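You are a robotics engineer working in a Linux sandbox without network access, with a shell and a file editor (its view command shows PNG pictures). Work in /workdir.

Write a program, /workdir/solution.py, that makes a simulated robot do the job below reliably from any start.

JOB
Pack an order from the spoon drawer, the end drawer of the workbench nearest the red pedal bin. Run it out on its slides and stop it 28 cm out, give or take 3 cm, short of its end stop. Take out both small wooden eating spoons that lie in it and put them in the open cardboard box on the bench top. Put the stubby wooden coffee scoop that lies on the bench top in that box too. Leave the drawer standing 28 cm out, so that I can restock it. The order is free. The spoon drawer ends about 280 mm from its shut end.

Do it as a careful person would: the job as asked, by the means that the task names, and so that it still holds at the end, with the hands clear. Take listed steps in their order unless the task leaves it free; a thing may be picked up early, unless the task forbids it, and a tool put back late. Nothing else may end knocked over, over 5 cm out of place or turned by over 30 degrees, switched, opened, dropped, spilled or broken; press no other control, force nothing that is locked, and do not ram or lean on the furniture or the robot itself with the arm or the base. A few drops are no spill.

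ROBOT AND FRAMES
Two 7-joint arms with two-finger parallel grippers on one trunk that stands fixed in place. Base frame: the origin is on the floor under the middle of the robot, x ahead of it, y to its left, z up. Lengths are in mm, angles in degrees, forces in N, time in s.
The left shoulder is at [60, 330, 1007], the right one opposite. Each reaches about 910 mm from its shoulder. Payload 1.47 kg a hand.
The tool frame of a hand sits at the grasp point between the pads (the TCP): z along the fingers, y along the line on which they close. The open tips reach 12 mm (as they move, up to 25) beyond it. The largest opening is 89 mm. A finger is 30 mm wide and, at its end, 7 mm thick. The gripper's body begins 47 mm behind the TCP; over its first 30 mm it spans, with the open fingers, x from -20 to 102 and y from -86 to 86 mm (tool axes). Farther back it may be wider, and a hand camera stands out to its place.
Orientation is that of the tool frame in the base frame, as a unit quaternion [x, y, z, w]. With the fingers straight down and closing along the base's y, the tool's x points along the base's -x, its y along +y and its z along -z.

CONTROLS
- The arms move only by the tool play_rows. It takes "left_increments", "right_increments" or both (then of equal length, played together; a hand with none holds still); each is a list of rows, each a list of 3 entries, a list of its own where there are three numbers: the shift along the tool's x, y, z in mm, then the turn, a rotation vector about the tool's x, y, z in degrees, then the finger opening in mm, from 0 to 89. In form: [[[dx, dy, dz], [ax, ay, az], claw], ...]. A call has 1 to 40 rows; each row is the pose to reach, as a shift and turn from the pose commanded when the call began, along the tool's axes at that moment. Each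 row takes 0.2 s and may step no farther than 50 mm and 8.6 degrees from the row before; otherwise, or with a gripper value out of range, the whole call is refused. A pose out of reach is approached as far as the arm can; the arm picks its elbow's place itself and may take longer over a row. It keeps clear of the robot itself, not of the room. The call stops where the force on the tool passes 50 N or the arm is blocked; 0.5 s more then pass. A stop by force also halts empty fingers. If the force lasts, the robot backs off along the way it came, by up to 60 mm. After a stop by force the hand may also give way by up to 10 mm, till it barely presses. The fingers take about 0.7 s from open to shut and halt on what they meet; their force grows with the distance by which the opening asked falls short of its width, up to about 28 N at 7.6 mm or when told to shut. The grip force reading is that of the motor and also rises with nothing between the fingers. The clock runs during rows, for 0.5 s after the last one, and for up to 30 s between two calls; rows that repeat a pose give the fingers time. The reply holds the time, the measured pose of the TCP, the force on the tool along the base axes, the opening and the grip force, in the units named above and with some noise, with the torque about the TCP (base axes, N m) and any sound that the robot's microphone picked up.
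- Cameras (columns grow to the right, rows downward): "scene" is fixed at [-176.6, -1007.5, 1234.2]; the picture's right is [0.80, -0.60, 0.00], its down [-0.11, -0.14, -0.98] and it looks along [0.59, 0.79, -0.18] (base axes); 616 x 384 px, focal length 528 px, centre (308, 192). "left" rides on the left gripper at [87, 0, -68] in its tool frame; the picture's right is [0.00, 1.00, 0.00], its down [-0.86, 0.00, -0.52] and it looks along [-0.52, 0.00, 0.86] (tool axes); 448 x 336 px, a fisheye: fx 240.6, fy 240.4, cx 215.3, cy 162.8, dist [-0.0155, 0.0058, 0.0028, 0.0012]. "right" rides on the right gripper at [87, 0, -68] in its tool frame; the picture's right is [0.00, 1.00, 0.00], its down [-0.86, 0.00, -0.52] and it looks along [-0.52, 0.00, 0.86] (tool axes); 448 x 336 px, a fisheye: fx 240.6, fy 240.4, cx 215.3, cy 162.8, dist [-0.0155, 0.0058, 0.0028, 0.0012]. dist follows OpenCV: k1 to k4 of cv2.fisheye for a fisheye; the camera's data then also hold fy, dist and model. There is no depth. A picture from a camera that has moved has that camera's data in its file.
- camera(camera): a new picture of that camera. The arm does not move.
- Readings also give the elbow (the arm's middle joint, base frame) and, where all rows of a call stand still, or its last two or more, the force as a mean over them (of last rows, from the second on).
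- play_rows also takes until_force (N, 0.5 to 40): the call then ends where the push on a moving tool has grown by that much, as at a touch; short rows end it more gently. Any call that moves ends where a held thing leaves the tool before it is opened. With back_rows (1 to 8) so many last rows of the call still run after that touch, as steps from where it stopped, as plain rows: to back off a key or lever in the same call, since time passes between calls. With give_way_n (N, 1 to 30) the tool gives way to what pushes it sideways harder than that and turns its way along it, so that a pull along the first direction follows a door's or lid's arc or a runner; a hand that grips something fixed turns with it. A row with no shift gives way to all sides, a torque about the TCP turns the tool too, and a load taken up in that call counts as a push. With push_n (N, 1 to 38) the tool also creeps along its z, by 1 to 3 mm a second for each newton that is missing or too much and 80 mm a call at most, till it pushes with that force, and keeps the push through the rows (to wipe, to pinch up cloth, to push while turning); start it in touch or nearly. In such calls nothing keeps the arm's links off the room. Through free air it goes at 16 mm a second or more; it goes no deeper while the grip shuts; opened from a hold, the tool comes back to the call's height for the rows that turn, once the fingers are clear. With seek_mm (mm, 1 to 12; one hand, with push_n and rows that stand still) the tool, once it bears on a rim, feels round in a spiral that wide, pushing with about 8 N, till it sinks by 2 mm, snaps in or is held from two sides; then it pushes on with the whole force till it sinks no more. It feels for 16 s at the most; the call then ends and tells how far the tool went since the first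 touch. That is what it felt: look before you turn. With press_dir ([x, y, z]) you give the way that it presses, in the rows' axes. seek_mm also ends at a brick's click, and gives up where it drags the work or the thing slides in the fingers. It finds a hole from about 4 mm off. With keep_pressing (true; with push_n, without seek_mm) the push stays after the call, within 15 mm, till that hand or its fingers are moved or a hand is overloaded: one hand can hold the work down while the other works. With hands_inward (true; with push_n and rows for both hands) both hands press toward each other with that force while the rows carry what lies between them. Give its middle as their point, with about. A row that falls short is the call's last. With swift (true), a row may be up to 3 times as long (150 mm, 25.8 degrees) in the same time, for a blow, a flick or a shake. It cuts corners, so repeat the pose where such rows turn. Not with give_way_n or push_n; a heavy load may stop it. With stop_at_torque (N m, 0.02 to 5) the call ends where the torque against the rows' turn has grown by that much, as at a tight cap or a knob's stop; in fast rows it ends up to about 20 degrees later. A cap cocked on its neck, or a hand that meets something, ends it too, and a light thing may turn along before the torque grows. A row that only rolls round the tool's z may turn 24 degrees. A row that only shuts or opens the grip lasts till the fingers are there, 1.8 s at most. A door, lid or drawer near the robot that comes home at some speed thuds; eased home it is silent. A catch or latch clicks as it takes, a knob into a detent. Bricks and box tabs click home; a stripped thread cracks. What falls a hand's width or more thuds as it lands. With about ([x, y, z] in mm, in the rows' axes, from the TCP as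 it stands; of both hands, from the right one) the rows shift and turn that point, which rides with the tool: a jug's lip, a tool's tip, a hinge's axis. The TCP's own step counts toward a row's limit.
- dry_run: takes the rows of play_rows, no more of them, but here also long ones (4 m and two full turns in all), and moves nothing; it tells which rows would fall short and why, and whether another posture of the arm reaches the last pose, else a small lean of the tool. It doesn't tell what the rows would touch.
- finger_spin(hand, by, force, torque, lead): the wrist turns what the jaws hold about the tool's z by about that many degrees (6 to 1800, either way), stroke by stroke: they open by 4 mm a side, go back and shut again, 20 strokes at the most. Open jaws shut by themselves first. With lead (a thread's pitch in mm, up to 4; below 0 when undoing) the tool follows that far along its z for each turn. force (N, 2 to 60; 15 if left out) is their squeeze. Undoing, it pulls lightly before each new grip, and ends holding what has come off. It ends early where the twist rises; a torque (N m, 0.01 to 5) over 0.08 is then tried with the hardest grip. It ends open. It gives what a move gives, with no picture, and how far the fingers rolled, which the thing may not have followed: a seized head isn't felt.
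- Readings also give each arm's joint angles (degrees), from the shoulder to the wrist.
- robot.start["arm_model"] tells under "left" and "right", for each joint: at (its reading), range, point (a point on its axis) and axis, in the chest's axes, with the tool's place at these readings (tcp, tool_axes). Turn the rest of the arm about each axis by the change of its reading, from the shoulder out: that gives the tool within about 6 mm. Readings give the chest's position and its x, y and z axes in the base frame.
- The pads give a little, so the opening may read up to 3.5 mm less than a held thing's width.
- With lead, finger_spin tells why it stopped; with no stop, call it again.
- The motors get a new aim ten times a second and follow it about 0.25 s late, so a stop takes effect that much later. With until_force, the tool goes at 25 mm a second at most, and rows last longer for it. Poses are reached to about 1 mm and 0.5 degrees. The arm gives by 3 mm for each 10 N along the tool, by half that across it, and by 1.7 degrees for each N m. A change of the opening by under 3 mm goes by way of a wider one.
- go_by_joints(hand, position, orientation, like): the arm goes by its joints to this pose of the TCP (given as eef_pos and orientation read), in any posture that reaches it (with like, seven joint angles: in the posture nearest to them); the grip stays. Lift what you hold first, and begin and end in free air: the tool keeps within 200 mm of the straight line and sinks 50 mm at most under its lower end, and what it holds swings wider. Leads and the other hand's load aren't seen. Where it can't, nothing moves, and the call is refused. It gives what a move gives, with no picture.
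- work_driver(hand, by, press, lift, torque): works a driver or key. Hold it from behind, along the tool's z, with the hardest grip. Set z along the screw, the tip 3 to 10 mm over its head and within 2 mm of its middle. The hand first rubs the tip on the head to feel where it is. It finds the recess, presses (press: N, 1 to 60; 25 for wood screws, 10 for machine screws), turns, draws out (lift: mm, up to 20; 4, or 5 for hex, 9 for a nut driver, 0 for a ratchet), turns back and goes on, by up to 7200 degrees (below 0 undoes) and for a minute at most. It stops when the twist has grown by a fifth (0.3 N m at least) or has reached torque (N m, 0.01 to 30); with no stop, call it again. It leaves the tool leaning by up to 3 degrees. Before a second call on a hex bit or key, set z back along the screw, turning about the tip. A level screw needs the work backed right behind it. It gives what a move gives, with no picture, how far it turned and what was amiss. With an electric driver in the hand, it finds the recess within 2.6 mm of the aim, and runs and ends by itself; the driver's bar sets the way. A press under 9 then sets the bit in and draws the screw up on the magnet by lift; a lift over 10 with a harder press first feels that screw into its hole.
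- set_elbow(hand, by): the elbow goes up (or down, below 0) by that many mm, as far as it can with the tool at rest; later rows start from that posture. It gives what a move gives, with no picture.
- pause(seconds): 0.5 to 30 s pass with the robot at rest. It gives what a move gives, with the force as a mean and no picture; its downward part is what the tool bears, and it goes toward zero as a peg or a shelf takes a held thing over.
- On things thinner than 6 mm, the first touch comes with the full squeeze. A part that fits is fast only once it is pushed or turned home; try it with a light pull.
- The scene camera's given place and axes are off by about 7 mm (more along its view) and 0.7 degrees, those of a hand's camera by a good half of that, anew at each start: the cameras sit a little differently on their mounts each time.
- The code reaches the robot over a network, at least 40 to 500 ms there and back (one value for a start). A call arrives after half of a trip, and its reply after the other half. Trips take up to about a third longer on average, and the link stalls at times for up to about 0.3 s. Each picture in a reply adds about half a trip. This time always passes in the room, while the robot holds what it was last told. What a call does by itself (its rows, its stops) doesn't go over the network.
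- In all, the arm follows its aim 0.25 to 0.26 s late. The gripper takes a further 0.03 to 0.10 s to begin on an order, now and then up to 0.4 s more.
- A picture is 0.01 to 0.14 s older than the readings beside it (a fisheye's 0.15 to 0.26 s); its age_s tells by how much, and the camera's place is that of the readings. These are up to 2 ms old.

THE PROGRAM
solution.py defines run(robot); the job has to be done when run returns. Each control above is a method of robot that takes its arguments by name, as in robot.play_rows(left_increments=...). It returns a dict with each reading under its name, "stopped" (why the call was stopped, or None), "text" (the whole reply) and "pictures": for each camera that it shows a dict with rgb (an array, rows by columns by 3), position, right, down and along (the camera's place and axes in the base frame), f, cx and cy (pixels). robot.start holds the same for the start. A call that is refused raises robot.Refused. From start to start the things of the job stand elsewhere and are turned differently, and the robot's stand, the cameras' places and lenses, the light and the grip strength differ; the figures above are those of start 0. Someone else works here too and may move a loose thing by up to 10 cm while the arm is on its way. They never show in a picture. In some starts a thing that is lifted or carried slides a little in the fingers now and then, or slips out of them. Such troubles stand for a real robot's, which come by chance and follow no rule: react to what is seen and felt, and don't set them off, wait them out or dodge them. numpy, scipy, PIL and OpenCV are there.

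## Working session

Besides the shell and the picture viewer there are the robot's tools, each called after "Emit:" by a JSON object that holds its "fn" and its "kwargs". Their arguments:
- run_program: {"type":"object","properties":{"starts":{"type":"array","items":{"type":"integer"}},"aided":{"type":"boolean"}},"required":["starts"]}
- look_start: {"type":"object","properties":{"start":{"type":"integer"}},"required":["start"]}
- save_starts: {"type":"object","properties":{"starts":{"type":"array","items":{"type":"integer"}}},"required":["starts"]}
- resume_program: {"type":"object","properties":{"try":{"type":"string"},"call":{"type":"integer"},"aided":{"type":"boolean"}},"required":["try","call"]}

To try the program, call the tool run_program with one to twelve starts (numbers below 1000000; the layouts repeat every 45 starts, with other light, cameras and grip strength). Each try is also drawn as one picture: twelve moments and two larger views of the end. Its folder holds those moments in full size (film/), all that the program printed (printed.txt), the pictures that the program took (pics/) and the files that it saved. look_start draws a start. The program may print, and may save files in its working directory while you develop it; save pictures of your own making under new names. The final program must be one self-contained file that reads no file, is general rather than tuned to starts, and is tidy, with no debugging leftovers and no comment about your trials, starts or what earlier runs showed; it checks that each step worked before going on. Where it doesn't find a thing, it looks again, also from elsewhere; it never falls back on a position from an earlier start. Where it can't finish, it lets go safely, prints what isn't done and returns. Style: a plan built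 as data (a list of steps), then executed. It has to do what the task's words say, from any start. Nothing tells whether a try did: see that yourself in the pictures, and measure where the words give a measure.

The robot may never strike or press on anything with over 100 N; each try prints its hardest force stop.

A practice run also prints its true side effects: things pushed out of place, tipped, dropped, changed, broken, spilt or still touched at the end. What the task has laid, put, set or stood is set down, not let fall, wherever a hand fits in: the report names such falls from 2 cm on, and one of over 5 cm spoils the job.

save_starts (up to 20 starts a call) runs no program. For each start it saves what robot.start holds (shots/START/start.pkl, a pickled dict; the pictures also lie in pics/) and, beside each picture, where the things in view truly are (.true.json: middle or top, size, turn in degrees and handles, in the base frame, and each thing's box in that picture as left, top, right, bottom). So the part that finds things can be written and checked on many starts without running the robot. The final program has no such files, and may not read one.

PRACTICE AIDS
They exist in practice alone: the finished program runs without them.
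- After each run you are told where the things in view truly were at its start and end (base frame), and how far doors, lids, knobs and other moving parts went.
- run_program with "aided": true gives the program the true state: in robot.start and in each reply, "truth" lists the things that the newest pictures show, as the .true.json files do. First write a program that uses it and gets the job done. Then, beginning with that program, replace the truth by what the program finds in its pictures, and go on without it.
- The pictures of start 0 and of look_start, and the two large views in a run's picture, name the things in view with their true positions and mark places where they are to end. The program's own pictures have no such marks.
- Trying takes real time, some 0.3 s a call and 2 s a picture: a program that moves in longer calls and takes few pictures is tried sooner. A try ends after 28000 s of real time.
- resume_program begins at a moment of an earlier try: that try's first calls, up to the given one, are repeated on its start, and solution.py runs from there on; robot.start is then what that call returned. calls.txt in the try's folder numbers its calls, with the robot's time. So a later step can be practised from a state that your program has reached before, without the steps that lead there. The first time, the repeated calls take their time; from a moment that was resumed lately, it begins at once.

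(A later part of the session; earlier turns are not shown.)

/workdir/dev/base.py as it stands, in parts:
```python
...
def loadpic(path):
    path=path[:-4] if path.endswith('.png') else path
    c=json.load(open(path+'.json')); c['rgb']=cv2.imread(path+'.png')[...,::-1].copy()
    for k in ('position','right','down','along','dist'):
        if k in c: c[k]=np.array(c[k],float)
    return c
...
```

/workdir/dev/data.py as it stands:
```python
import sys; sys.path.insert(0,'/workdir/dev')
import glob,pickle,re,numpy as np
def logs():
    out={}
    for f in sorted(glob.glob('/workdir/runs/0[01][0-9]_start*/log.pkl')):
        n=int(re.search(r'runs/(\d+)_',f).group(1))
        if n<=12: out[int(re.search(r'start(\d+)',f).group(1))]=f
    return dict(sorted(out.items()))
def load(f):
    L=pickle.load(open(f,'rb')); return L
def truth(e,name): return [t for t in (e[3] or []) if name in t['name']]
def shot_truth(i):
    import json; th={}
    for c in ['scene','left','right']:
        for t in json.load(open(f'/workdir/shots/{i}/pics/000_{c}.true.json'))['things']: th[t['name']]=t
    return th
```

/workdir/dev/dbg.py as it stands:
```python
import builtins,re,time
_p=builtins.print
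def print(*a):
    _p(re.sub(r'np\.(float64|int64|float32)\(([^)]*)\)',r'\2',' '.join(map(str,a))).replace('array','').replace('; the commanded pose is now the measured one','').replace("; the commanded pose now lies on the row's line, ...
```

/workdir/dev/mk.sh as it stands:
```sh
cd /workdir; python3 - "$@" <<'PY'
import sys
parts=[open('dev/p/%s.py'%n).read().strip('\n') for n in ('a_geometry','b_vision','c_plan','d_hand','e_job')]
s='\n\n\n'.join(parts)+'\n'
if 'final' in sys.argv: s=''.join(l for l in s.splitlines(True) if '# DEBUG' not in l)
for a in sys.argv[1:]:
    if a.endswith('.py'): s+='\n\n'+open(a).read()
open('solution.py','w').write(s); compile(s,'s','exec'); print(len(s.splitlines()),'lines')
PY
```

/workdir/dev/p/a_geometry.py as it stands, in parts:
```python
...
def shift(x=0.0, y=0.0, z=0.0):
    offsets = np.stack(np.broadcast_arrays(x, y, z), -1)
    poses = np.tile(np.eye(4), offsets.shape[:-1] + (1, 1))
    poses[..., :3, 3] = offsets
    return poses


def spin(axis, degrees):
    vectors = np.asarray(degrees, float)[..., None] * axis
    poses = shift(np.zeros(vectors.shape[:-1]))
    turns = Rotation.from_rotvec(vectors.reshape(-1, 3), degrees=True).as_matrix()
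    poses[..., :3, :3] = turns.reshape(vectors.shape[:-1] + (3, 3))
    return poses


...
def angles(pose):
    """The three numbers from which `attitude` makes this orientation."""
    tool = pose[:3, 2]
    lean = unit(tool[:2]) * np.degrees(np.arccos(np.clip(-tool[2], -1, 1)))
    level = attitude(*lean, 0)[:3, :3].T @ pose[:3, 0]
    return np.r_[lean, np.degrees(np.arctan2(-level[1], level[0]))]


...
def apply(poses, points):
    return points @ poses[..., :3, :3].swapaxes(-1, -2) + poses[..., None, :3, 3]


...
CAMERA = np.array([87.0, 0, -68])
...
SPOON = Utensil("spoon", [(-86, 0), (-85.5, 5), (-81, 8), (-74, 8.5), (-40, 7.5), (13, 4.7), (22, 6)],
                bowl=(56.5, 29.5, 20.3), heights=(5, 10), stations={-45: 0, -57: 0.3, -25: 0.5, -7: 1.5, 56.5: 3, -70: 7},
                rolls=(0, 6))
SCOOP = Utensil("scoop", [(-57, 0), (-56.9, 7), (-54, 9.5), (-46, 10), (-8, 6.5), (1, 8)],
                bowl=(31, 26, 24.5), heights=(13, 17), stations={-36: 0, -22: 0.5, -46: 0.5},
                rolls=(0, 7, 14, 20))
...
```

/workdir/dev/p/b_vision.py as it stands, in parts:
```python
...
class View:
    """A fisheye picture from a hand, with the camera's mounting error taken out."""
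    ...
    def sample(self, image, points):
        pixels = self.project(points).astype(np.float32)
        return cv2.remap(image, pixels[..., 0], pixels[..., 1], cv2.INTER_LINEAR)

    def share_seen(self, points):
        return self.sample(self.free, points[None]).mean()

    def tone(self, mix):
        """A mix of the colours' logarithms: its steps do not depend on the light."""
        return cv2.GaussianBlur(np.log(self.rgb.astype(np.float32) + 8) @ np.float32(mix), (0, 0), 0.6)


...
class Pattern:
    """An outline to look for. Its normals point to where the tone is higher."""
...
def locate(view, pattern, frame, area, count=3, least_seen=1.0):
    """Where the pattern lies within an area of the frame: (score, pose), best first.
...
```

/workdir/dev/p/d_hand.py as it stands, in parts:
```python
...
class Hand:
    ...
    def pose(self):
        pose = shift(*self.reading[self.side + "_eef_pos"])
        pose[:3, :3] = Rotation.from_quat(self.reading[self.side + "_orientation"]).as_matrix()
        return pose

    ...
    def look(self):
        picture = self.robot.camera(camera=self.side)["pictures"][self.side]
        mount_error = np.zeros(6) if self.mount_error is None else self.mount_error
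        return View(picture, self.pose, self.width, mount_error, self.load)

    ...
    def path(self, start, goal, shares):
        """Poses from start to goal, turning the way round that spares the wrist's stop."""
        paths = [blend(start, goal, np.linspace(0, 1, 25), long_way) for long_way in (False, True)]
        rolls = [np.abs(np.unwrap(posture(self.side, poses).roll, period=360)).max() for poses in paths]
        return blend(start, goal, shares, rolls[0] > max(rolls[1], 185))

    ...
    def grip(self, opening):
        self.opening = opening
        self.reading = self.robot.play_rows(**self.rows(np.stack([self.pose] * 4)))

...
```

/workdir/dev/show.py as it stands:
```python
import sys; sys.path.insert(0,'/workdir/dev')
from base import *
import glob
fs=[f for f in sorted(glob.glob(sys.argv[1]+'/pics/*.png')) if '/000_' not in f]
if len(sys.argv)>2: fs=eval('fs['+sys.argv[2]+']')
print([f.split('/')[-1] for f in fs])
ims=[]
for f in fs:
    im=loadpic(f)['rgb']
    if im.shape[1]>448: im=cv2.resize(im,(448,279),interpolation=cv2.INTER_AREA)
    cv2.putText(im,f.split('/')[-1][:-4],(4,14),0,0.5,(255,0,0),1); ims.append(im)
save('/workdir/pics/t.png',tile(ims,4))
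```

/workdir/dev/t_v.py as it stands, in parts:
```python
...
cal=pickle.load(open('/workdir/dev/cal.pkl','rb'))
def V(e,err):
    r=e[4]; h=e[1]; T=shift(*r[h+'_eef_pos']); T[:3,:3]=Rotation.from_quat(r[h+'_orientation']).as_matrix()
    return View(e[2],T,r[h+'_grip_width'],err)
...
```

View /workdir/pics/t.png

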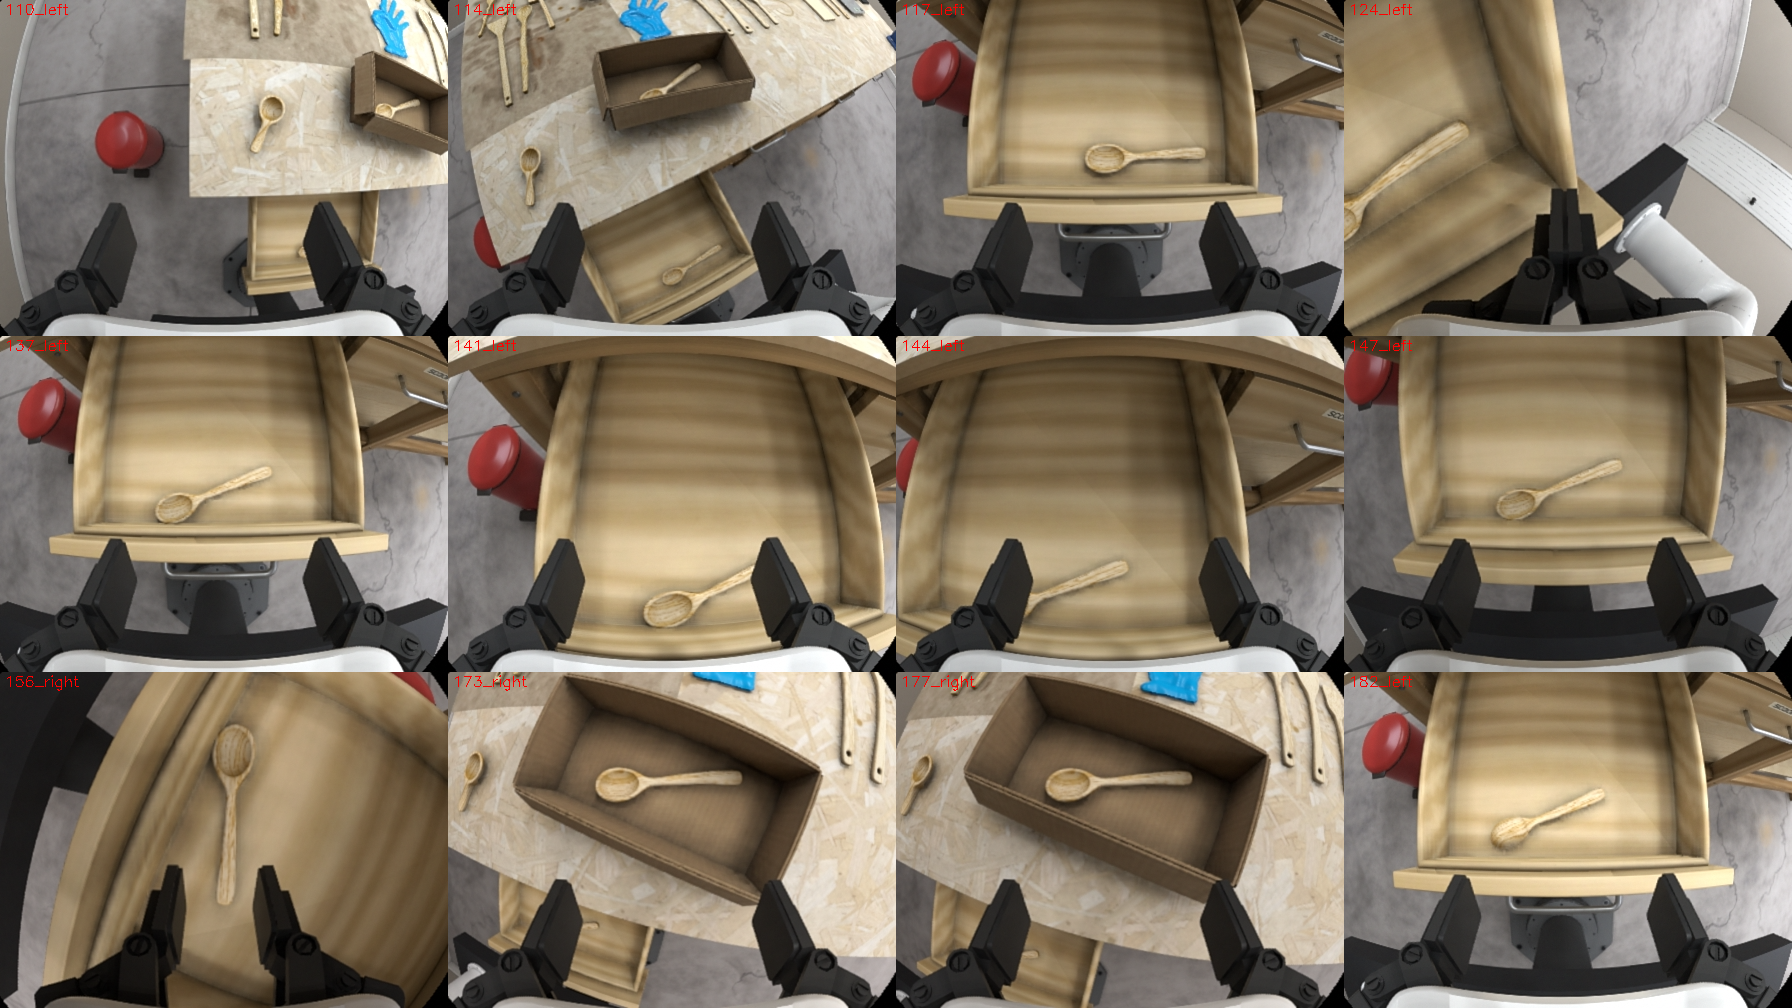

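```bash
cd /workdir; cat dev/base.py; cat dev/t_v.py | head -50; cat runs/027_start50/pics/182_left.json; python3 - <<'E'
import cv2,numpy as np
ims=[]
for n,(x,y) in (('182_left',(205,145)),('185_left',(250,250)),('189_left',(120,240)),('192_left',(215,150))):
    im=cv2.imread('/workdir/runs/027_start50/pics/%s.png'%n); ims.append(cv2.resize(im,None,fx=2,fy=2,interpolation=cv2.INTER_CUBIC))
cv2.imwrite('/workdir/pics/t.png',np.vstack([np.hstack(ims[:2]),np.hstack(ims[2:])]))
E
```

```text
import numpy as np, cv2, json, pickle, time
from scipy.spatial.transform import Rotation as Rot

def project(cam, P):
    P=np.asarray(P,float)
    d=P-np.asarray(cam['position'],float)
    x=d@np.asarray(cam['right']); y=d@np.asarray(cam['down']); z=d@np.asarray(cam['along'])
    if cam.get('model')=='fisheye':
        r=np.hypot(x,y)+1e-9; th=np.arctan2(r,z); k=cam['dist']; t2=th*th
        s=th*(1+t2*(k[0]+t2*(k[1]+t2*(k[2]+t2*k[3]))))/r
        return np.stack([cam['cx']+cam['f']*x*s, cam['cy']+cam['fy']*y*s],-1)
    z=np.maximum(z,1e-3)
    return np.stack([cam['cx']+cam['f']*x/z, cam['cy']+cam['f']*y/z],-1)

def ray(cam,u,v):
    x=(u-cam['cx'])/cam['f']; y=(v-cam['cy'])/cam.get('fy',cam['f'])
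    if cam.get('model')=='fisheye':
        td=np.hypot(x,y)+1e-12; th=td; k=cam['dist']
        for _ in range(10):
            t2=th*th; th=td/(1+t2*(k[0]+t2*(k[1]+t2*(k[2]+t2*k[3]))))
        d=np.array([x/td*np.sin(th),y/td*np.sin(th),np.cos(th)])
    else: d=np.array([x,y,1.])
    d=d[0]*np.asarray(cam['right'])+d[1]*np.asarray(cam['down'])+d[2]*np.asarray(cam['along'])
    return d/np.linalg.norm(d)

def hit(cam,u,v,axis,val):
    d=ray(cam,u,v); p=np.asarray(cam['position'],float)
    return p+d*(val-p[axis])/d[axis]

def tri(obs):
    A=np.zeros((3,3)); b=np.zeros(3)
    for cam,u,v in obs:
        d=ray(cam,u,v); M=np.eye(3)-np.outer(d,d); A+=M; b+=M@np.asarray(cam['position'])
    return np.linalg.solve(A,b)

def ortho(cam,z,x0,x1,y0,y1,res=1.0):
    xs=np.arange(x1,x0,-res); ys=np.arange(y1,y0,-res)
    X,Y=np.meshgrid(xs,ys,indexing='ij')
    uv=project(cam,np.stack([X,Y,np.full_like(X,z)],-1)).astype(np.float32)
    return cv2.remap(cam['rgb'],uv[...,0],uv[...,1],cv2.INTER_CUBIC)

def grid(img,x1,y1,res,step=50):
    img=img.copy(); h,w=img.shape[:2]
    for x in range(int(x1//step*step),int(x1-h*res),-step):
        r=int(round((x1-x)/res)); cv2.line(img,(0,r),(12,r),(255,0,0),1); cv2.putText(img,str(x),(14,r+4),0,0.35,(255,0,0),1)
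        for y in range(int(y1//step*step),int(y1-w*res),-step):
            c=int(round((y1-y)/res)); cv2.circle(img,(c,r),1,(0,0,255),-1)
    for y in range(int(y1//step*step),int(y1-w*res),-step):
        c=int(round((y1-y)/res)); cv2.line(img,(c,0),(c,12),(255,0,0),1); cv2.putText(img,str(y),(c-10,24),0,0.35,(255,0,0),1)
    return img

def loadpic(path):
    path=path[:-4] if path.endswith('.png') else path
    c=json.load(open(path+'.json')); c['rgb']=cv2.imread(path+'.png')[...,::-1].copy()
    for k in ('position','right','down','along','dist'):
        if k in c: c[k]=np.array(c[k],float)
    return c
def save(path,img): cv2.imwrite(path,np.ascontiguousarray(img[...,::-1]))
def tile(ims,n):
    h=max(i.shape[0] for i in ims); w=max(i.shape[1] for i in ims)
    W=np.zeros((h*((len(ims)+n-1)//n),w*n,3),np.uint8)
    for k,i in enumerate(ims):
        if i.ndim==2: i=np.dstack([i]*3)
        W[h*(k//n):h*(k//n)+i.shape[0],w*(k%n):w*(k%n)+i.shape[1]]=i
    return W
import sys,time; sys.path.insert(0,'/workdir/dev')
exec(open('/workdir/dev/p/a_geometry.py').read()+open('/workdir/dev/p/b_vision.py').read())
import data,pickle,base,dataclasses
cal=pickle.load(open('/workdir/dev/cal.pkl','rb'))
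def V(e,err):
    r=e[4]; h=e[1]; T=shift(*r[h+'_eef_pos']); T[:3,:3]=Rotation.from_quat(r[h+'_orientation']).as_matrix()
    return View(e[2],T,r[h+'_grip_width'],err)
def xyy(T): return np.r_[T[:2,3],np.degrees(np.arctan2(T[1,0],T[0,0]))]
def rep(n,A):
    A=np.array(A); print(n,'score min',np.sort(A[:,0])[:4].round(2),'med',np.median(A[:,0]).round(2),'mean',A[:,1:].mean(0).round(1),'sd',A[:,1:].std(0).round(1),'max',np.abs(A[:,1:]-A[:,1:].mean(0)).max(0).round(1))
if __name__=='__main__':
    R={k:[] for k in ('bench0','bench','handle','panel','cal')}; ims=[]
    any_=lambda p: dataclasses.replace(p,least_score=0)
    for i,f in data.logs().items():
        L=data.load(f); hd=np.array(data.shot_truth(i)['spoon drawer']['handles'][0]); B=shift(hd[0]+8.5,hd[1],880)
        t0=time.time()
        s,p=locate(V(L[0],np.zeros(6)),any_(BENCH_PATTERN),shift(z=880),(500,750,-150,150))[0]; R['bench0'].append([s,*xyy(np.linalg.inv(B)@p)]); t1=time.time()
        vs=[V(e,np.zeros(6)) for e in L[:4]]; err=calibrate(vs,apply(B,raster((10,330,-100,300),0,1.5))); R['cal'].append([1,*(err-cal[i,'left'])]); t2=time.time()
        s,p=locate(vs[0],any_(BENCH_PATTERN),B,(-20,20,-20,20))[0]; R['bench'].append([s,*xyy(np.linalg.inv(B)@p)])
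        e=[e for e in L if e[0]=='handle'][-1]; v=V(e,err); o=locate(v,any_(HANDLE_PATTERN),B@HANDLE,(-25,25,-25,25),least_seen=.7); s,p=o[0]; R['handle'].append([s,*xyy(np.linalg.inv(B@HANDLE)@p)])
        if i<3: ims.append(v.rgb//2+v.rgb//2*v.free[...,None])
        e=[e for e in L if e[0]=='drawer'][0]; now=data.truth(e,'spoon drawer')[0]['now']; v=V(e,err); s,p=locate(v,any_(PANEL_PATTERN),B,(-340,-200,-10,10),least_seen=.6)[0]; R['panel'].append([s,*xyy(np.linalg.inv(B@shift(-now))@p)])
        if i<3: ims.append(v.rgb//2+v.rgb//2*v.free[...,None])
    print(t1-t0,t2-t1)
    for k in R: rep(k,R[k])
    base.save('pics/t.png',base.tile(ims,3))
{"position": [377.8, 0.4, 1029.4], "right": [-0.0022, -1.0, -0.0014], "down": [-0.9999, 0.0022, -0.0125], "along": [0.0125, 0.0014, -0.9999], "f": 240.6, "cx": 215.3, "cy": 162.8, "fy": 240.4, "dist": [-0.0155, 0.0058, 0.0028, 0.0012], "model": "fisheye", "age_s": 0.217}
```

View /workdir/pics/t.png

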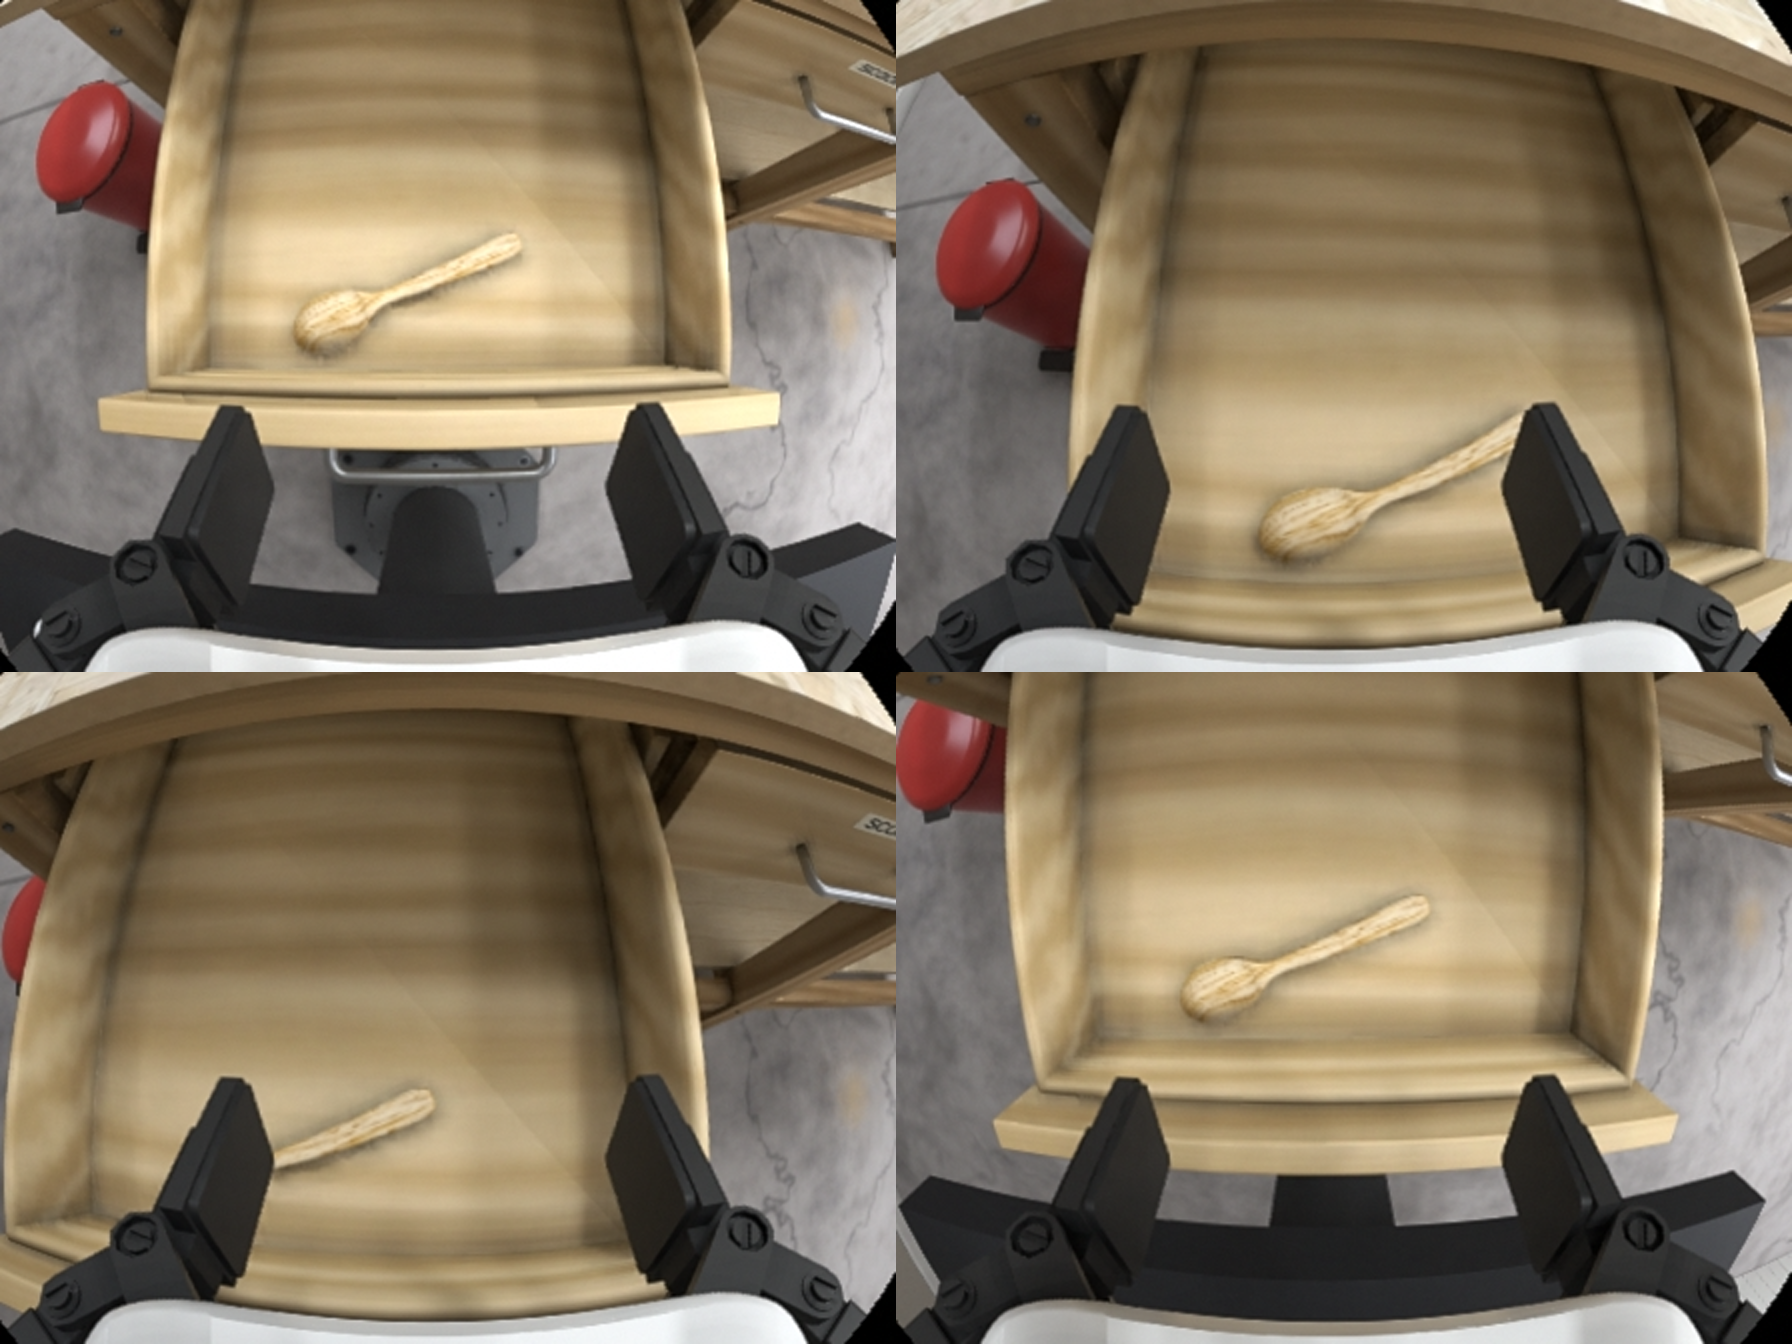

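```bash
cd /workdir; cat dev/data.py; cat dev/t_m.py | head -40; cat > dev/t_u.py <<'E'
import sys; sys.path.insert(0,'/workdir/dev')
exec(open('/workdir/dev/t_v.py').read().split("if __name__")[0])
def PV(path,opening=89):
    c=base.loadpic(path); Rc=np.column_stack([c[k] for k in ('right','down','along')])
    Rt=np.column_stack([[0,1,0],[-.857,0,-.515],[-.515,0,.857]]); T=np.eye(4); T[:3,:3]=Rc@Rt.T; T[:3,3]=c['position']-T[:3,:3]@CAMERA
    return View(c,T,opening,np.zeros(6))
if __name__=='__main__':
  B=shift(570,-2,880)
  for n in ('117','137','141','147','182','185','192'):
    v=PV('runs/027_start50/pics/%s_left.png'%n); s=n
    for mix in ((12,0,-4),(24,0,-16),(8,0,0),(0,8,0),(0,0,5),(4,4,4),(16,0,-4)):
        m=locate(v,Pattern(SPOON.outline,mix,least_score=0),B@shift(z=-182),(-220,160,-170,170),count=5)
        t=[x[0] for x in m if x[1][0,3]<430 and abs(x[1][1,3]+10)<50]; f=[x[0] for x in m if not(x[1][0,3]<430 and abs(x[1][1,3]+10)<50)]
        s+='  %.2f/%.2f'%(max(t,default=0),max(f,default=0))
    print(s)
E
python3 dev/t_u.py
```

```text
import sys; sys.path.insert(0,'/workdir/dev')
import glob,pickle,re,numpy as np
def logs():
    out={}
    for f in sorted(glob.glob('/workdir/runs/0[01][0-9]_start*/log.pkl')):
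        n=int(re.search(r'runs/(\d+)_',f).group(1))
        if n<=12: out[int(re.search(r'start(\d+)',f).group(1))]=f
    return dict(sorted(out.items()))
def load(f):
    L=pickle.load(open(f,'rb')); return L
def truth(e,name): return [t for t in (e[3] or []) if name in t['name']]
def shot_truth(i):
    import json; th={}
    for c in ['scene','left','right']:
        for t in json.load(open(f'/workdir/shots/{i}/pics/000_{c}.true.json'))['things']: th[t['name']]=t
    return th
import sys; sys.path.insert(0,'/workdir/dev')
from base import *; from data import *; from match import *
cal=pickle.load(open('dev/cal.pkl','rb'))
def ev(tag,idx,name,shape,z,mix,gain,area):
    pos=[];neg=[];err=[];t0=time.time()
    for i,f in logs().items():
        L=load(f); e=[e for e in L if e[0]==tag][idx]; hd=shot_truth(i)['spoon drawer']['handles'][0]
        out=find(View(e[2],cal[i,'left']),shape,np.array(area)+[hd[0],hd[0],hd[1],hd[1]],z,mix,gain,n=5)
        used=set()
        for t in truth(e,name):
            m=[k for k,o in enumerate(out) if np.hypot(*(o[1][:2]-t['centre'][:2]))<12 and abs((o[1][2]-t['yaw']+180)%360-180)<10]
            if m:
                o=out[m[0]]; pos.append((round(o[0],2),i)); a=np.radians(t['yaw']); d=o[1][:2]-t['centre'][:2]
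                err.append([d@[np.cos(a),np.sin(a)],d@[-np.sin(a),np.cos(a)],(o[1][2]-t['yaw']+180)%360-180,*d])
            else: pos.append((0,i))
            used|={k for k,o in enumerate(out) if np.hypot(*(o[1][:2]-t['centre'][:2]))<70}
        neg.append((round(max([o[0] for k,o in enumerate(out) if k not in used]+[0]),2),i))
    err=np.array(err)
    print(tag,idx,mix,gain,'t',round((time.time()-t0)/45,2),'\n pos',[(float(a),b) for a,b in sorted(pos)[:7]],'med',np.median([p[0] for p in pos]),'\n neg',[(float(a),b) for a,b in sorted(neg)[::-1][:4]],'\n err mean',err.mean(0).round(1),'sd',err.std(0).round(1),'max',np.abs(err).max(0).round(1))
if __name__=='__main__':
  for mix in ([1,0,0],[1,0,-1],[2,0,-1],[3,0,-2]):
    ev('survey',0,'scoop',SCOOP,880,mix,8,[10,330,-100,310])
  for mix in ([.4,.4,.2],):
    for g in (8,16): ev('drawer',1,'eating',SPOON,698,mix,g,[-200,140,-160,160])
117  0.91/0.50  0.87/0.50  0.92/0.51  0.91/0.51  0.80/0.50  0.97/0.58  0.97/0.55
137  0.80/0.47  0.77/0.44  0.78/0.49  0.76/0.50  0.61/0.47  0.85/0.44  0.89/0.45
141  0.59/0.29  0.60/0.37  0.57/0.27  0.55/0.31  0.46/0.29  0.59/0.44  0.63/0.31
147  0.81/0.23  0.79/0.37  0.79/0.26  0.76/0.29  0.62/0.25  0.85/0.44  0.89/0.30
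182  0.64/0.47  0.81/0.52  0.56/0.48  0.52/0.42  0.44/0.44  0.56/0.44  0.68/0.51
185  0.56/0.37  0.67/0.30  0.48/0.27  0.43/0.32  0.36/0.30  0.44/0.45  0.58/0.41
192  0.63/0.33  0.80/0.43  0.57/0.22  0.49/0.27  0.42/0.26  0.52/0.43  0.65/0.43
```

```bash
cd /workdir; python3 - <<'E'
import json,glob
for c in ['scene','left','right']:
    for t in json.load(open(f'/workdir/shots/3/pics/000_{c}.true.json'))['things']:
        if 'scoop' in t['name'] and 'drawer' not in t['name']: print(t)
E
python3 dev/show.py runs/027_start48 "-20:"
```

```text
{'name': 'finished coffee scoop', 'centre': [872.0, 217.0, 890.0], 'size': [114.0, 49.0, 20.0], 'yaw': 3.0, 'tilt': 0, 'foot_top_z': [880.0, 900.0], 'box': [140, 218, 178, 240]}
{'name': 'finished coffee scoop', 'centre': [872.0, 217.0, 890.0], 'size': [114.0, 49.0, 20.0], 'yaw': 3.0, 'tilt': 0, 'foot_top_z': [880.0, 900.0], 'box': [232, 247, 250, 274]}
{'name': 'finished coffee scoop', 'centre': [872.0, 217.0, 890.0], 'size': [114.0, 49.0, 20.0], 'yaw': 3.0, 'tilt': 0, 'foot_top_z': [880.0, 900.0]}
['319_left.png', '334_left.png', '339_left.png', '354_left.png', '359_left.png', '374_left.png', '380_left.png', '392_left.png', '398_left.png', '408_left.png', '425_left.png', '432_left.png', '443_left.png', '449_left.png', '452_left.png', '456_left.png', '459_left.png', '462_left.png', '465_left.png', '477_left.png']
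```

View /workdir/pics/t.png

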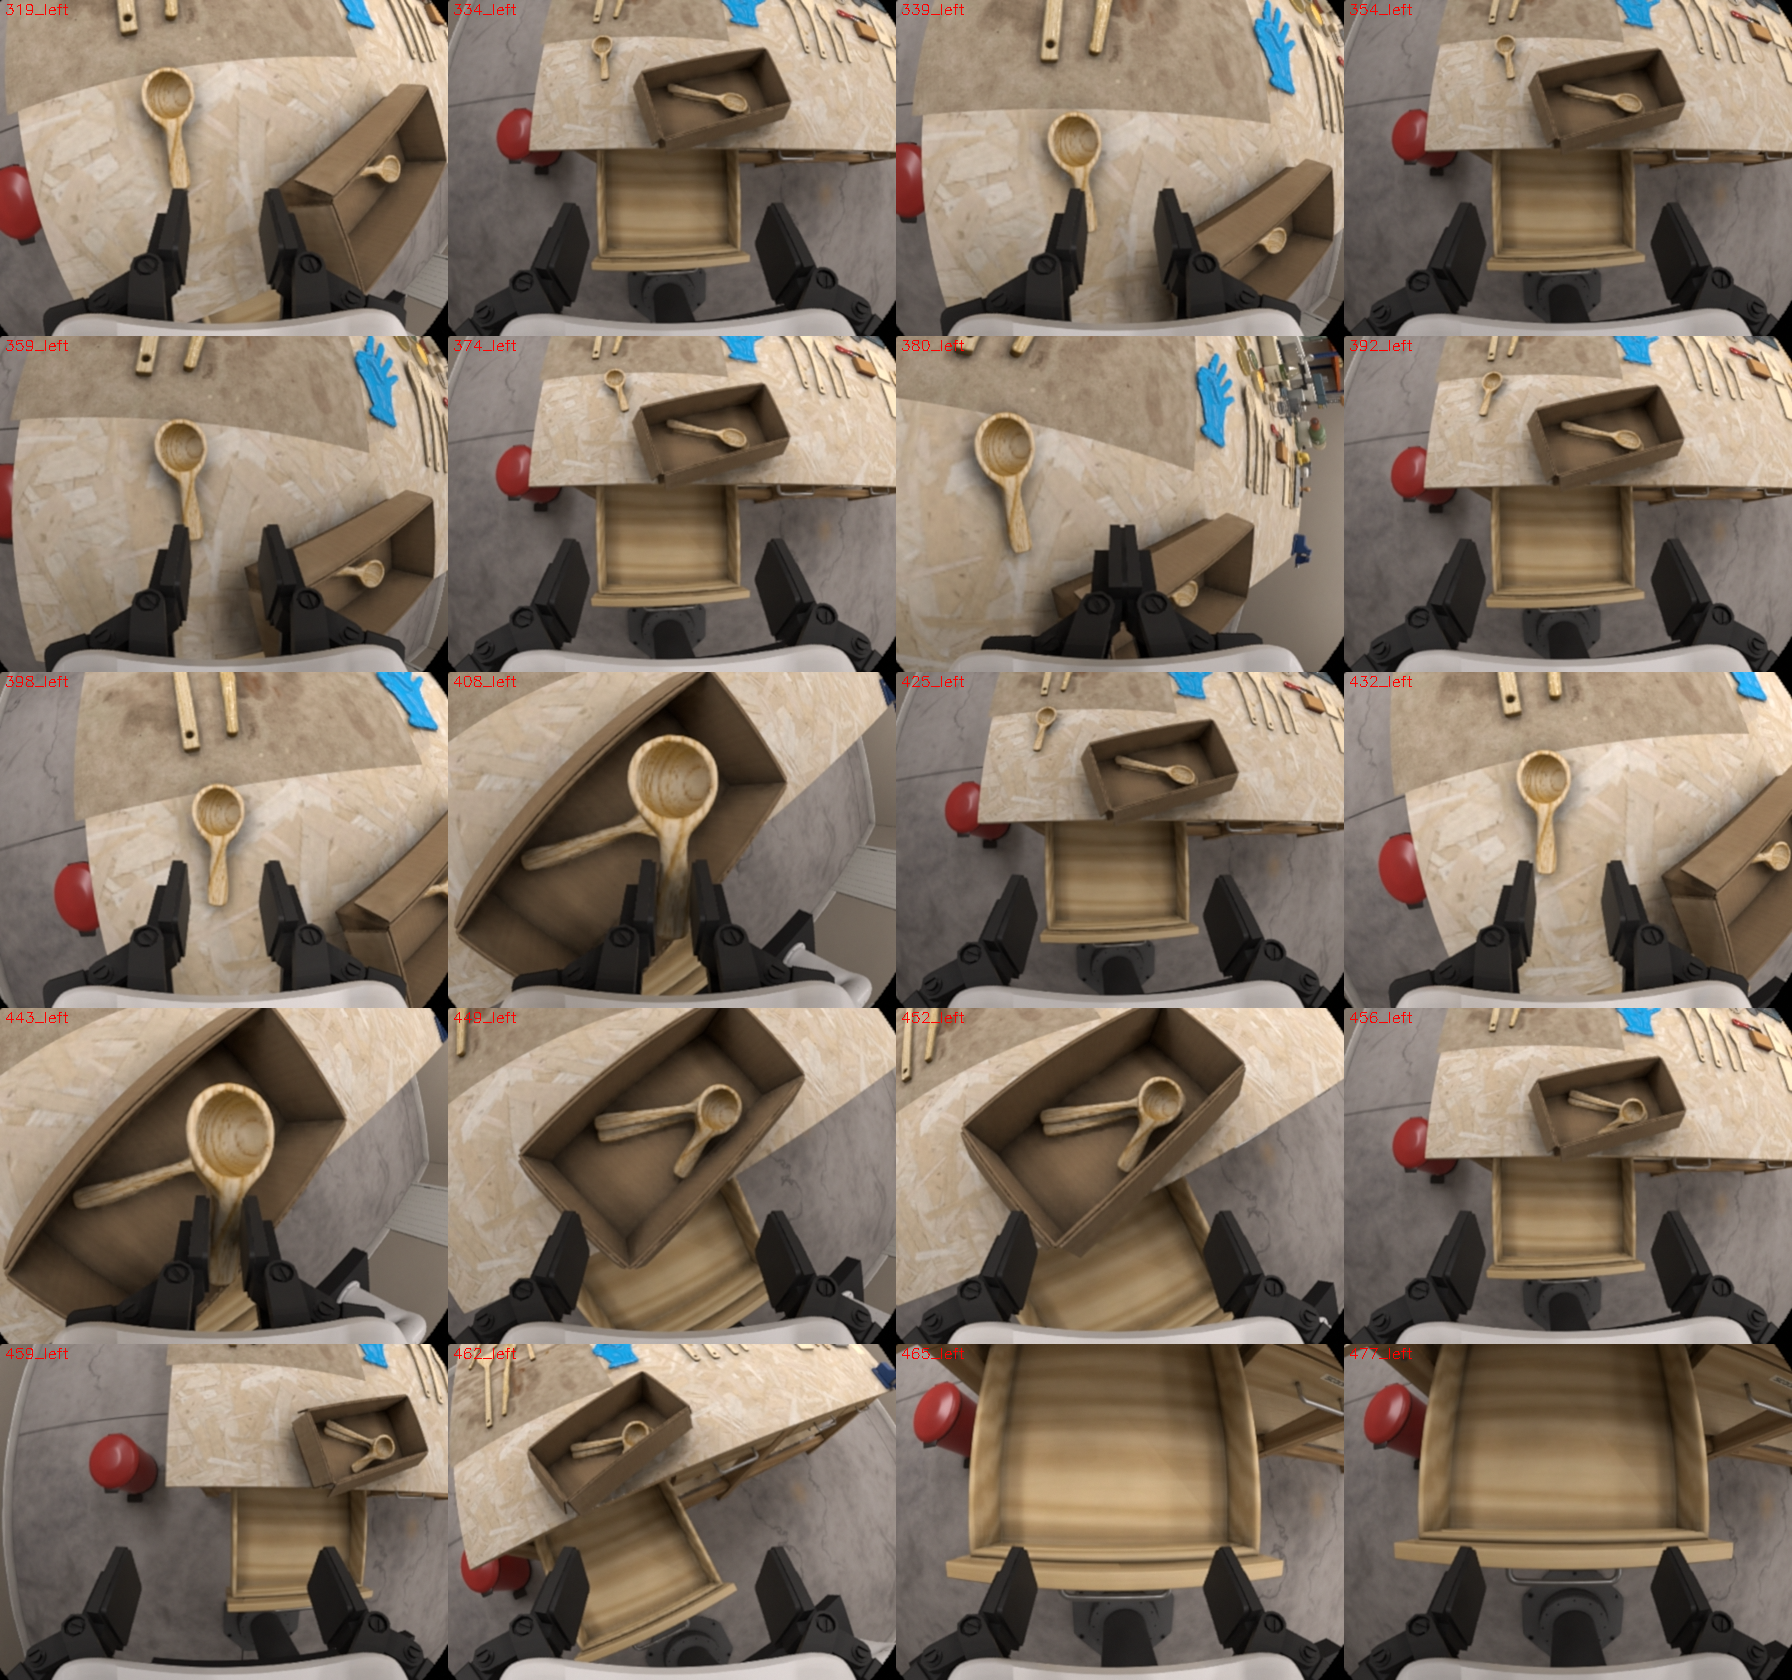

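```bash
cd /workdir; cat > dev/t_h.py <<'E'
import sys; sys.path.insert(0,'/workdir/dev')
exec(open('/workdir/dev/t_v.py').read().split("if __name__")[0])
res=[]
for i,f in list(data.logs().items())[:16]:
    L=data.load(f); t=data.truth(L[0],'coffee scoop')
    if not t: continue
    t=t[0]; P=shift(*t['centre'][:2],880)@spin(Z,t['yaw'])
    vs=[V(e,cal[i,'left']) for e in L[:4]]; vs=[v for v in vs if v.share_seen(apply(P,SCOOP.points))>.95]
    if len(vs)<3: continue
    ims=[v.tone((12,0,-8)) for v in vs]
    def f_(g):
        pts=SCOOP.points.copy(); pts[:,2]=np.interp(pts[:,0],[-57,0,5,57],g[3:7]); T=P@shift(g[0],g[1])@spin(Z,g[2]); s=0
        for v,im in zip(vs,ims):
            tn=v.sample(im,apply(T,np.stack([pts+1.3*SCOOP.normals,pts-1.3*SCOOP.normals]))); s+=np.tanh(tn[0]-tn[1]).mean()
        return -s/len(vs)
    g=np.array([0,0,0,11,13,17,17.])
    for _ in range(2): r=minimize(f_,g,method='Nelder-Mead',options={'initial_simplex':g+np.vstack([np.zeros(7),np.eye(7)*2.5]),'maxiter':3000,'xatol':.05,'fatol':1e-4}); g=r.x
    print(i,len(vs),g.round(1),round(r.fun,2)); res.append(g)
print(np.median(res,0).round(1))
E
python3 dev/t_h.py
```

```text
0 4 [-1.  -0.6  1.7  5.4 16.  19.6 18. ] -0.67
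1 4 [ 0.5 -0.7  0.3  7.9 12.9 19.9 17.5] -0.68
2 4 [ 0.2  0.4  0.4  5.9 14.7 22.2 14.8] -0.75
3 4 [-1.4 -1.   1.4  8.5 11.2 11.9 15.4] -0.72
4 4 [-1.   0.1  1.1  7.  15.9 20.5 15.9] -0.69
5 4 [ 0.7 -1.3  1.9  7.8 11.1 18.1 18.4] -0.73
6 4 [-0.3 -0.4  1.6  6.6 16.  21.8 17. ] -0.69
7 4 [ 0.5 -0.4  1.7  5.9 15.9 22.2 15.6] -0.77
8 3 [-0.6 -1.5  0.   9.9 10.2  9.3 15.3] -0.73
9 4 [ 0.1 -0.4  1.6  5.2 17.  22.2 16.5] -0.66
10 4 [-1.7 -0.6  0.4  7.7 15.7 19.8 17.5] -0.63
11 3 [ 0.9 -0.4  2.5  7.9 14.3 19.7 17.5] -0.59
12 4 [ 1.1 -0.6  1.1  5.9 14.3 20.5 18.6] -0.71
13 4 [ 0.3 -0.7  0.8  7.7 16.  22.4 16.7] -0.67
14 3 [-1.9 -0.1 -1.5  8.5 16.  20.8 14. ] -0.61
15 4 [-1.2 -0.5  1.3  7.  16.8 20.8 14.8] -0.74
[-0.1 -0.5  1.2  7.3 15.8 20.5 16.6]
```

```bash
cd /workdir; grep -n "" runs/027_start48/calls.txt | sed -n '1,3p;255,285p' | cut -c1-220; ls runs/027_start48/pics | grep png | tail -26 | head -8
```

```text
1:1 2.9 s go_by_joints
2:2 5.9 s go_by_joints
3:3 6.2 s dry_run
255:255 580.5 s play_rows
256:256 582.0 s play_rows
257:257 584.5 s play_rows
258:258 589.0 s play_rows
259:259 591.3 s play_rows
260:260 593.0 s play_rows
261:261 594.9 s play_rows
262:262 599.3 s play_rows
263:263 601.4 s play_rows
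264:264 603.1 s play_rows
265:265 605.4 s go_by_joints
266:266 605.6 s dry_run
267:267 610.4 s play_rows
268:268 610.6 s camera
269:269 613.8 s dry_run
270:270 614.0 s dry_run
271:271 617.7 s play_rows
272:272 619.2 s play_rows
273:273 621.8 s play_rows
274:274 622.0 s camera
275:275 626.6 s play_rows
276:276 628.6 s play_rows
277:277 630.3 s play_rows
278:278 631.6 s play_rows
279:279 633.7 s play_rows
280:280 635.6 s play_rows
281:281 637.6 s play_rows
282:282 642.0 s play_rows
283:283 644.1 s play_rows
284:284 645.9 s play_rows
285:285 648.0 s go_by_joints
256_left.png
263_left.png
278_left.png
284_left.png
295_left.png
312_left.png
319_left.png
334_left.png
```

```bash
cd /workdir; cat > dev/e12.py <<'E'
def run(robot):
    h=Hand(robot,'left'); print(h.pose[:3,3], angles(h.pose), h.width)
    h.look()
    for o in (28,22,18,14,10,5,0):
        h.grip(o); print(o,h.width,h.reading['left_grip_force'],h.reading['left_ft_force'],h.pose[:3,3]); h.look()
E
sh dev/mk.sh dev/dbg.py dev/e12.py
```

```text
1411 lines
```

Emit:
{"fn": "resume_program", "kwargs": {"try": "027_start48", "call": 278}}

```text
start 48: the program ran to its end; ended at 650 s after 15 calls; force stops 0; side effects: scoop is still touched; picture: runs/028_start48/film.png
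truly, at the start (base frame, mm): spoon drawer middle [866.0, 48.0, 723.0], slid to 0.0 (shut 0.0, open 330.0); order box middle [766.0, -34.0, 925.0], turned -73.0 degrees; finished coffee scoop middle [872.0, 217.0, 890.0], turned 3.0 degrees
truly, at the end (base frame, mm): spoon drawer middle [561.0, 48.0, 723.0], slid to 304.7 (shut 0.0, open 330.0); order box middle [766.0, -34.0, 925.0], turned -73.0 degrees; finished coffee scoop middle [877.0, 207.0, 890.0], turned -3.0 degrees; long cooking spoon middle [1169.0, 159.0, 888.0], turned -7.0 degrees; long flared spatula middle [1173.0, 231.0, 886.0], turned 1.0 degrees
truly, parts that move: spoon drawer slides from 0 (shut) to 330 (open) mm: 0 at the start, 0 to 304.7 on the way, 304.7 at the end; scoop drawer slides from 0 (shut) to 330 (open) mm: 0 at the start, 0 to 0 on the way, 0 at the end
[842. 218.8 915.4] [ 26.51462146 -23.40181429 -11.08598418] 38.0
28 27.8 0.1 [-0.1, 0.5, -0.2] [842. 218.9 915.4]
22 21.8 0.0 [0.8, -0.2, -0.5] [842. 218.8 915.4]
18 17.7 0.1 [-0.1, -0.3, -0.1] [842. 218.8 915.4]
14 14.3 1.1 [-0.3, 0.2, 3.1] [842.1 218.9 916.4]
10 8.5 0.0 [0.0, 0.3, 4.4] [842. 220.2 917.5]
5 3.9 2.5 [0.0, 0.9, 4.4] [842.1 220.2 917.8]
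0 3.9 2.1 [-0.7, 0.3, 4.1] [842.2 220.1 917.8]
```

```bash
cd /workdir; grep -n "camera" runs/027_start48/calls.txt | tail -27 | head -9; sed -n '222,236p' runs/027_start48/calls.txt
```

```text
213:213 488.3 s camera
216:216 493.2 s camera
222:222 504.5 s camera
236:236 535.8 s camera
242:242 546.8 s camera
252:252 569.8 s camera
268:268 610.6 s camera
274:274 622.0 s camera
288:288 653.3 s camera
222 504.5 s camera
223 509.3 s play_rows
224 510.8 s play_rows
225 512.6 s play_rows
226 513.9 s play_rows
227 516.0 s play_rows
228 518.4 s play_rows
229 519.7 s play_rows
230 524.7 s play_rows
231 526.8 s play_rows
232 528.5 s play_rows
233 530.6 s go_by_joints
234 530.8 s dry_run
235 535.5 s play_rows
236 535.8 s camera
```

Emit:
{"fn": "resume_program", "kwargs": {"try": "027_start48", "call": 226}}

```text
start 48: the program ran to its end; ended at 529 s after 15 calls; force stops 0; side effects: scoop is still touched; picture: runs/029_start48/film.png
truly, at the start (base frame, mm): spoon drawer middle [866.0, 48.0, 723.0], slid to 0.0 (shut 0.0, open 330.0); order box middle [766.0, -34.0, 925.0], turned -73.0 degrees; finished coffee scoop middle [872.0, 217.0, 890.0], turned 3.0 degrees
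truly, at the end (base frame, mm): spoon drawer middle [561.0, 48.0, 723.0], slid to 304.7 (shut 0.0, open 330.0); order box middle [766.0, -34.0, 925.0], turned -73.0 degrees; finished coffee scoop middle [876.0, 212.0, 891.0], turned -2.0 degrees; long cooking spoon middle [1169.0, 159.0, 888.0], turned -7.0 degrees; long flared spatula middle [1173.0, 231.0, 886.0], turned 1.0 degrees
truly, parts that move: spoon drawer slides from 0 (shut) to 330 (open) mm: 0 at the start, 0 to 304.7 on the way, 304.7 at the end; scoop drawer slides from 0 (shut) to 330 (open) mm: 0 at the start, 0 to 0 on the way, 0 at the end
[849.7 215.8 912.1] [30.47117164 -5.17699135 1.90175997] 36.8
28 28.4 0.1 [-0.1, -0.2, 0.3] [849.7 215.8 912.1]
22 20.4 1.9 [-0.5, -1.1, 2.6] [849.9 215.7 914. ]
18 20.4 4.6 [-0.5, -0.3, 3.6] [849.8 215.7 914.3]
14 17.3 6.4 [-1.4, 0.9, 5.3] [849.9 215.4 916.5]
10 16.8 19.5 [-0.9, -0.3, 5.1] [850.2 215.4 916.6]
5 16.8 19.5 [-0.9, 1.3, 5.5] [850.3 215.4 916.6]
0 16.8 19.1 [0.4, -0.5, 5.8] [850.3 215.4 916.6]
```

```bash
cd /workdir; python3 - <<'E'
import cv2,numpy as np,glob
rows=[]
for r in ('029','028'):
    fs=[f for f in sorted(glob.glob('/workdir/runs/%s_start48/pics/*_left.png'%r))][-8:]
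    ims=[cv2.resize(cv2.imread(f)[110:336,110:330],None,fx=2,fy=2,interpolation=cv2.INTER_CUBIC) for f in [fs[i] for i in (0,2,4,7)]]
    rows.append(np.hstack(ims))
cv2.imwrite('/workdir/pics/t.png',np.vstack(rows))
E
```

```text
(no output)
```

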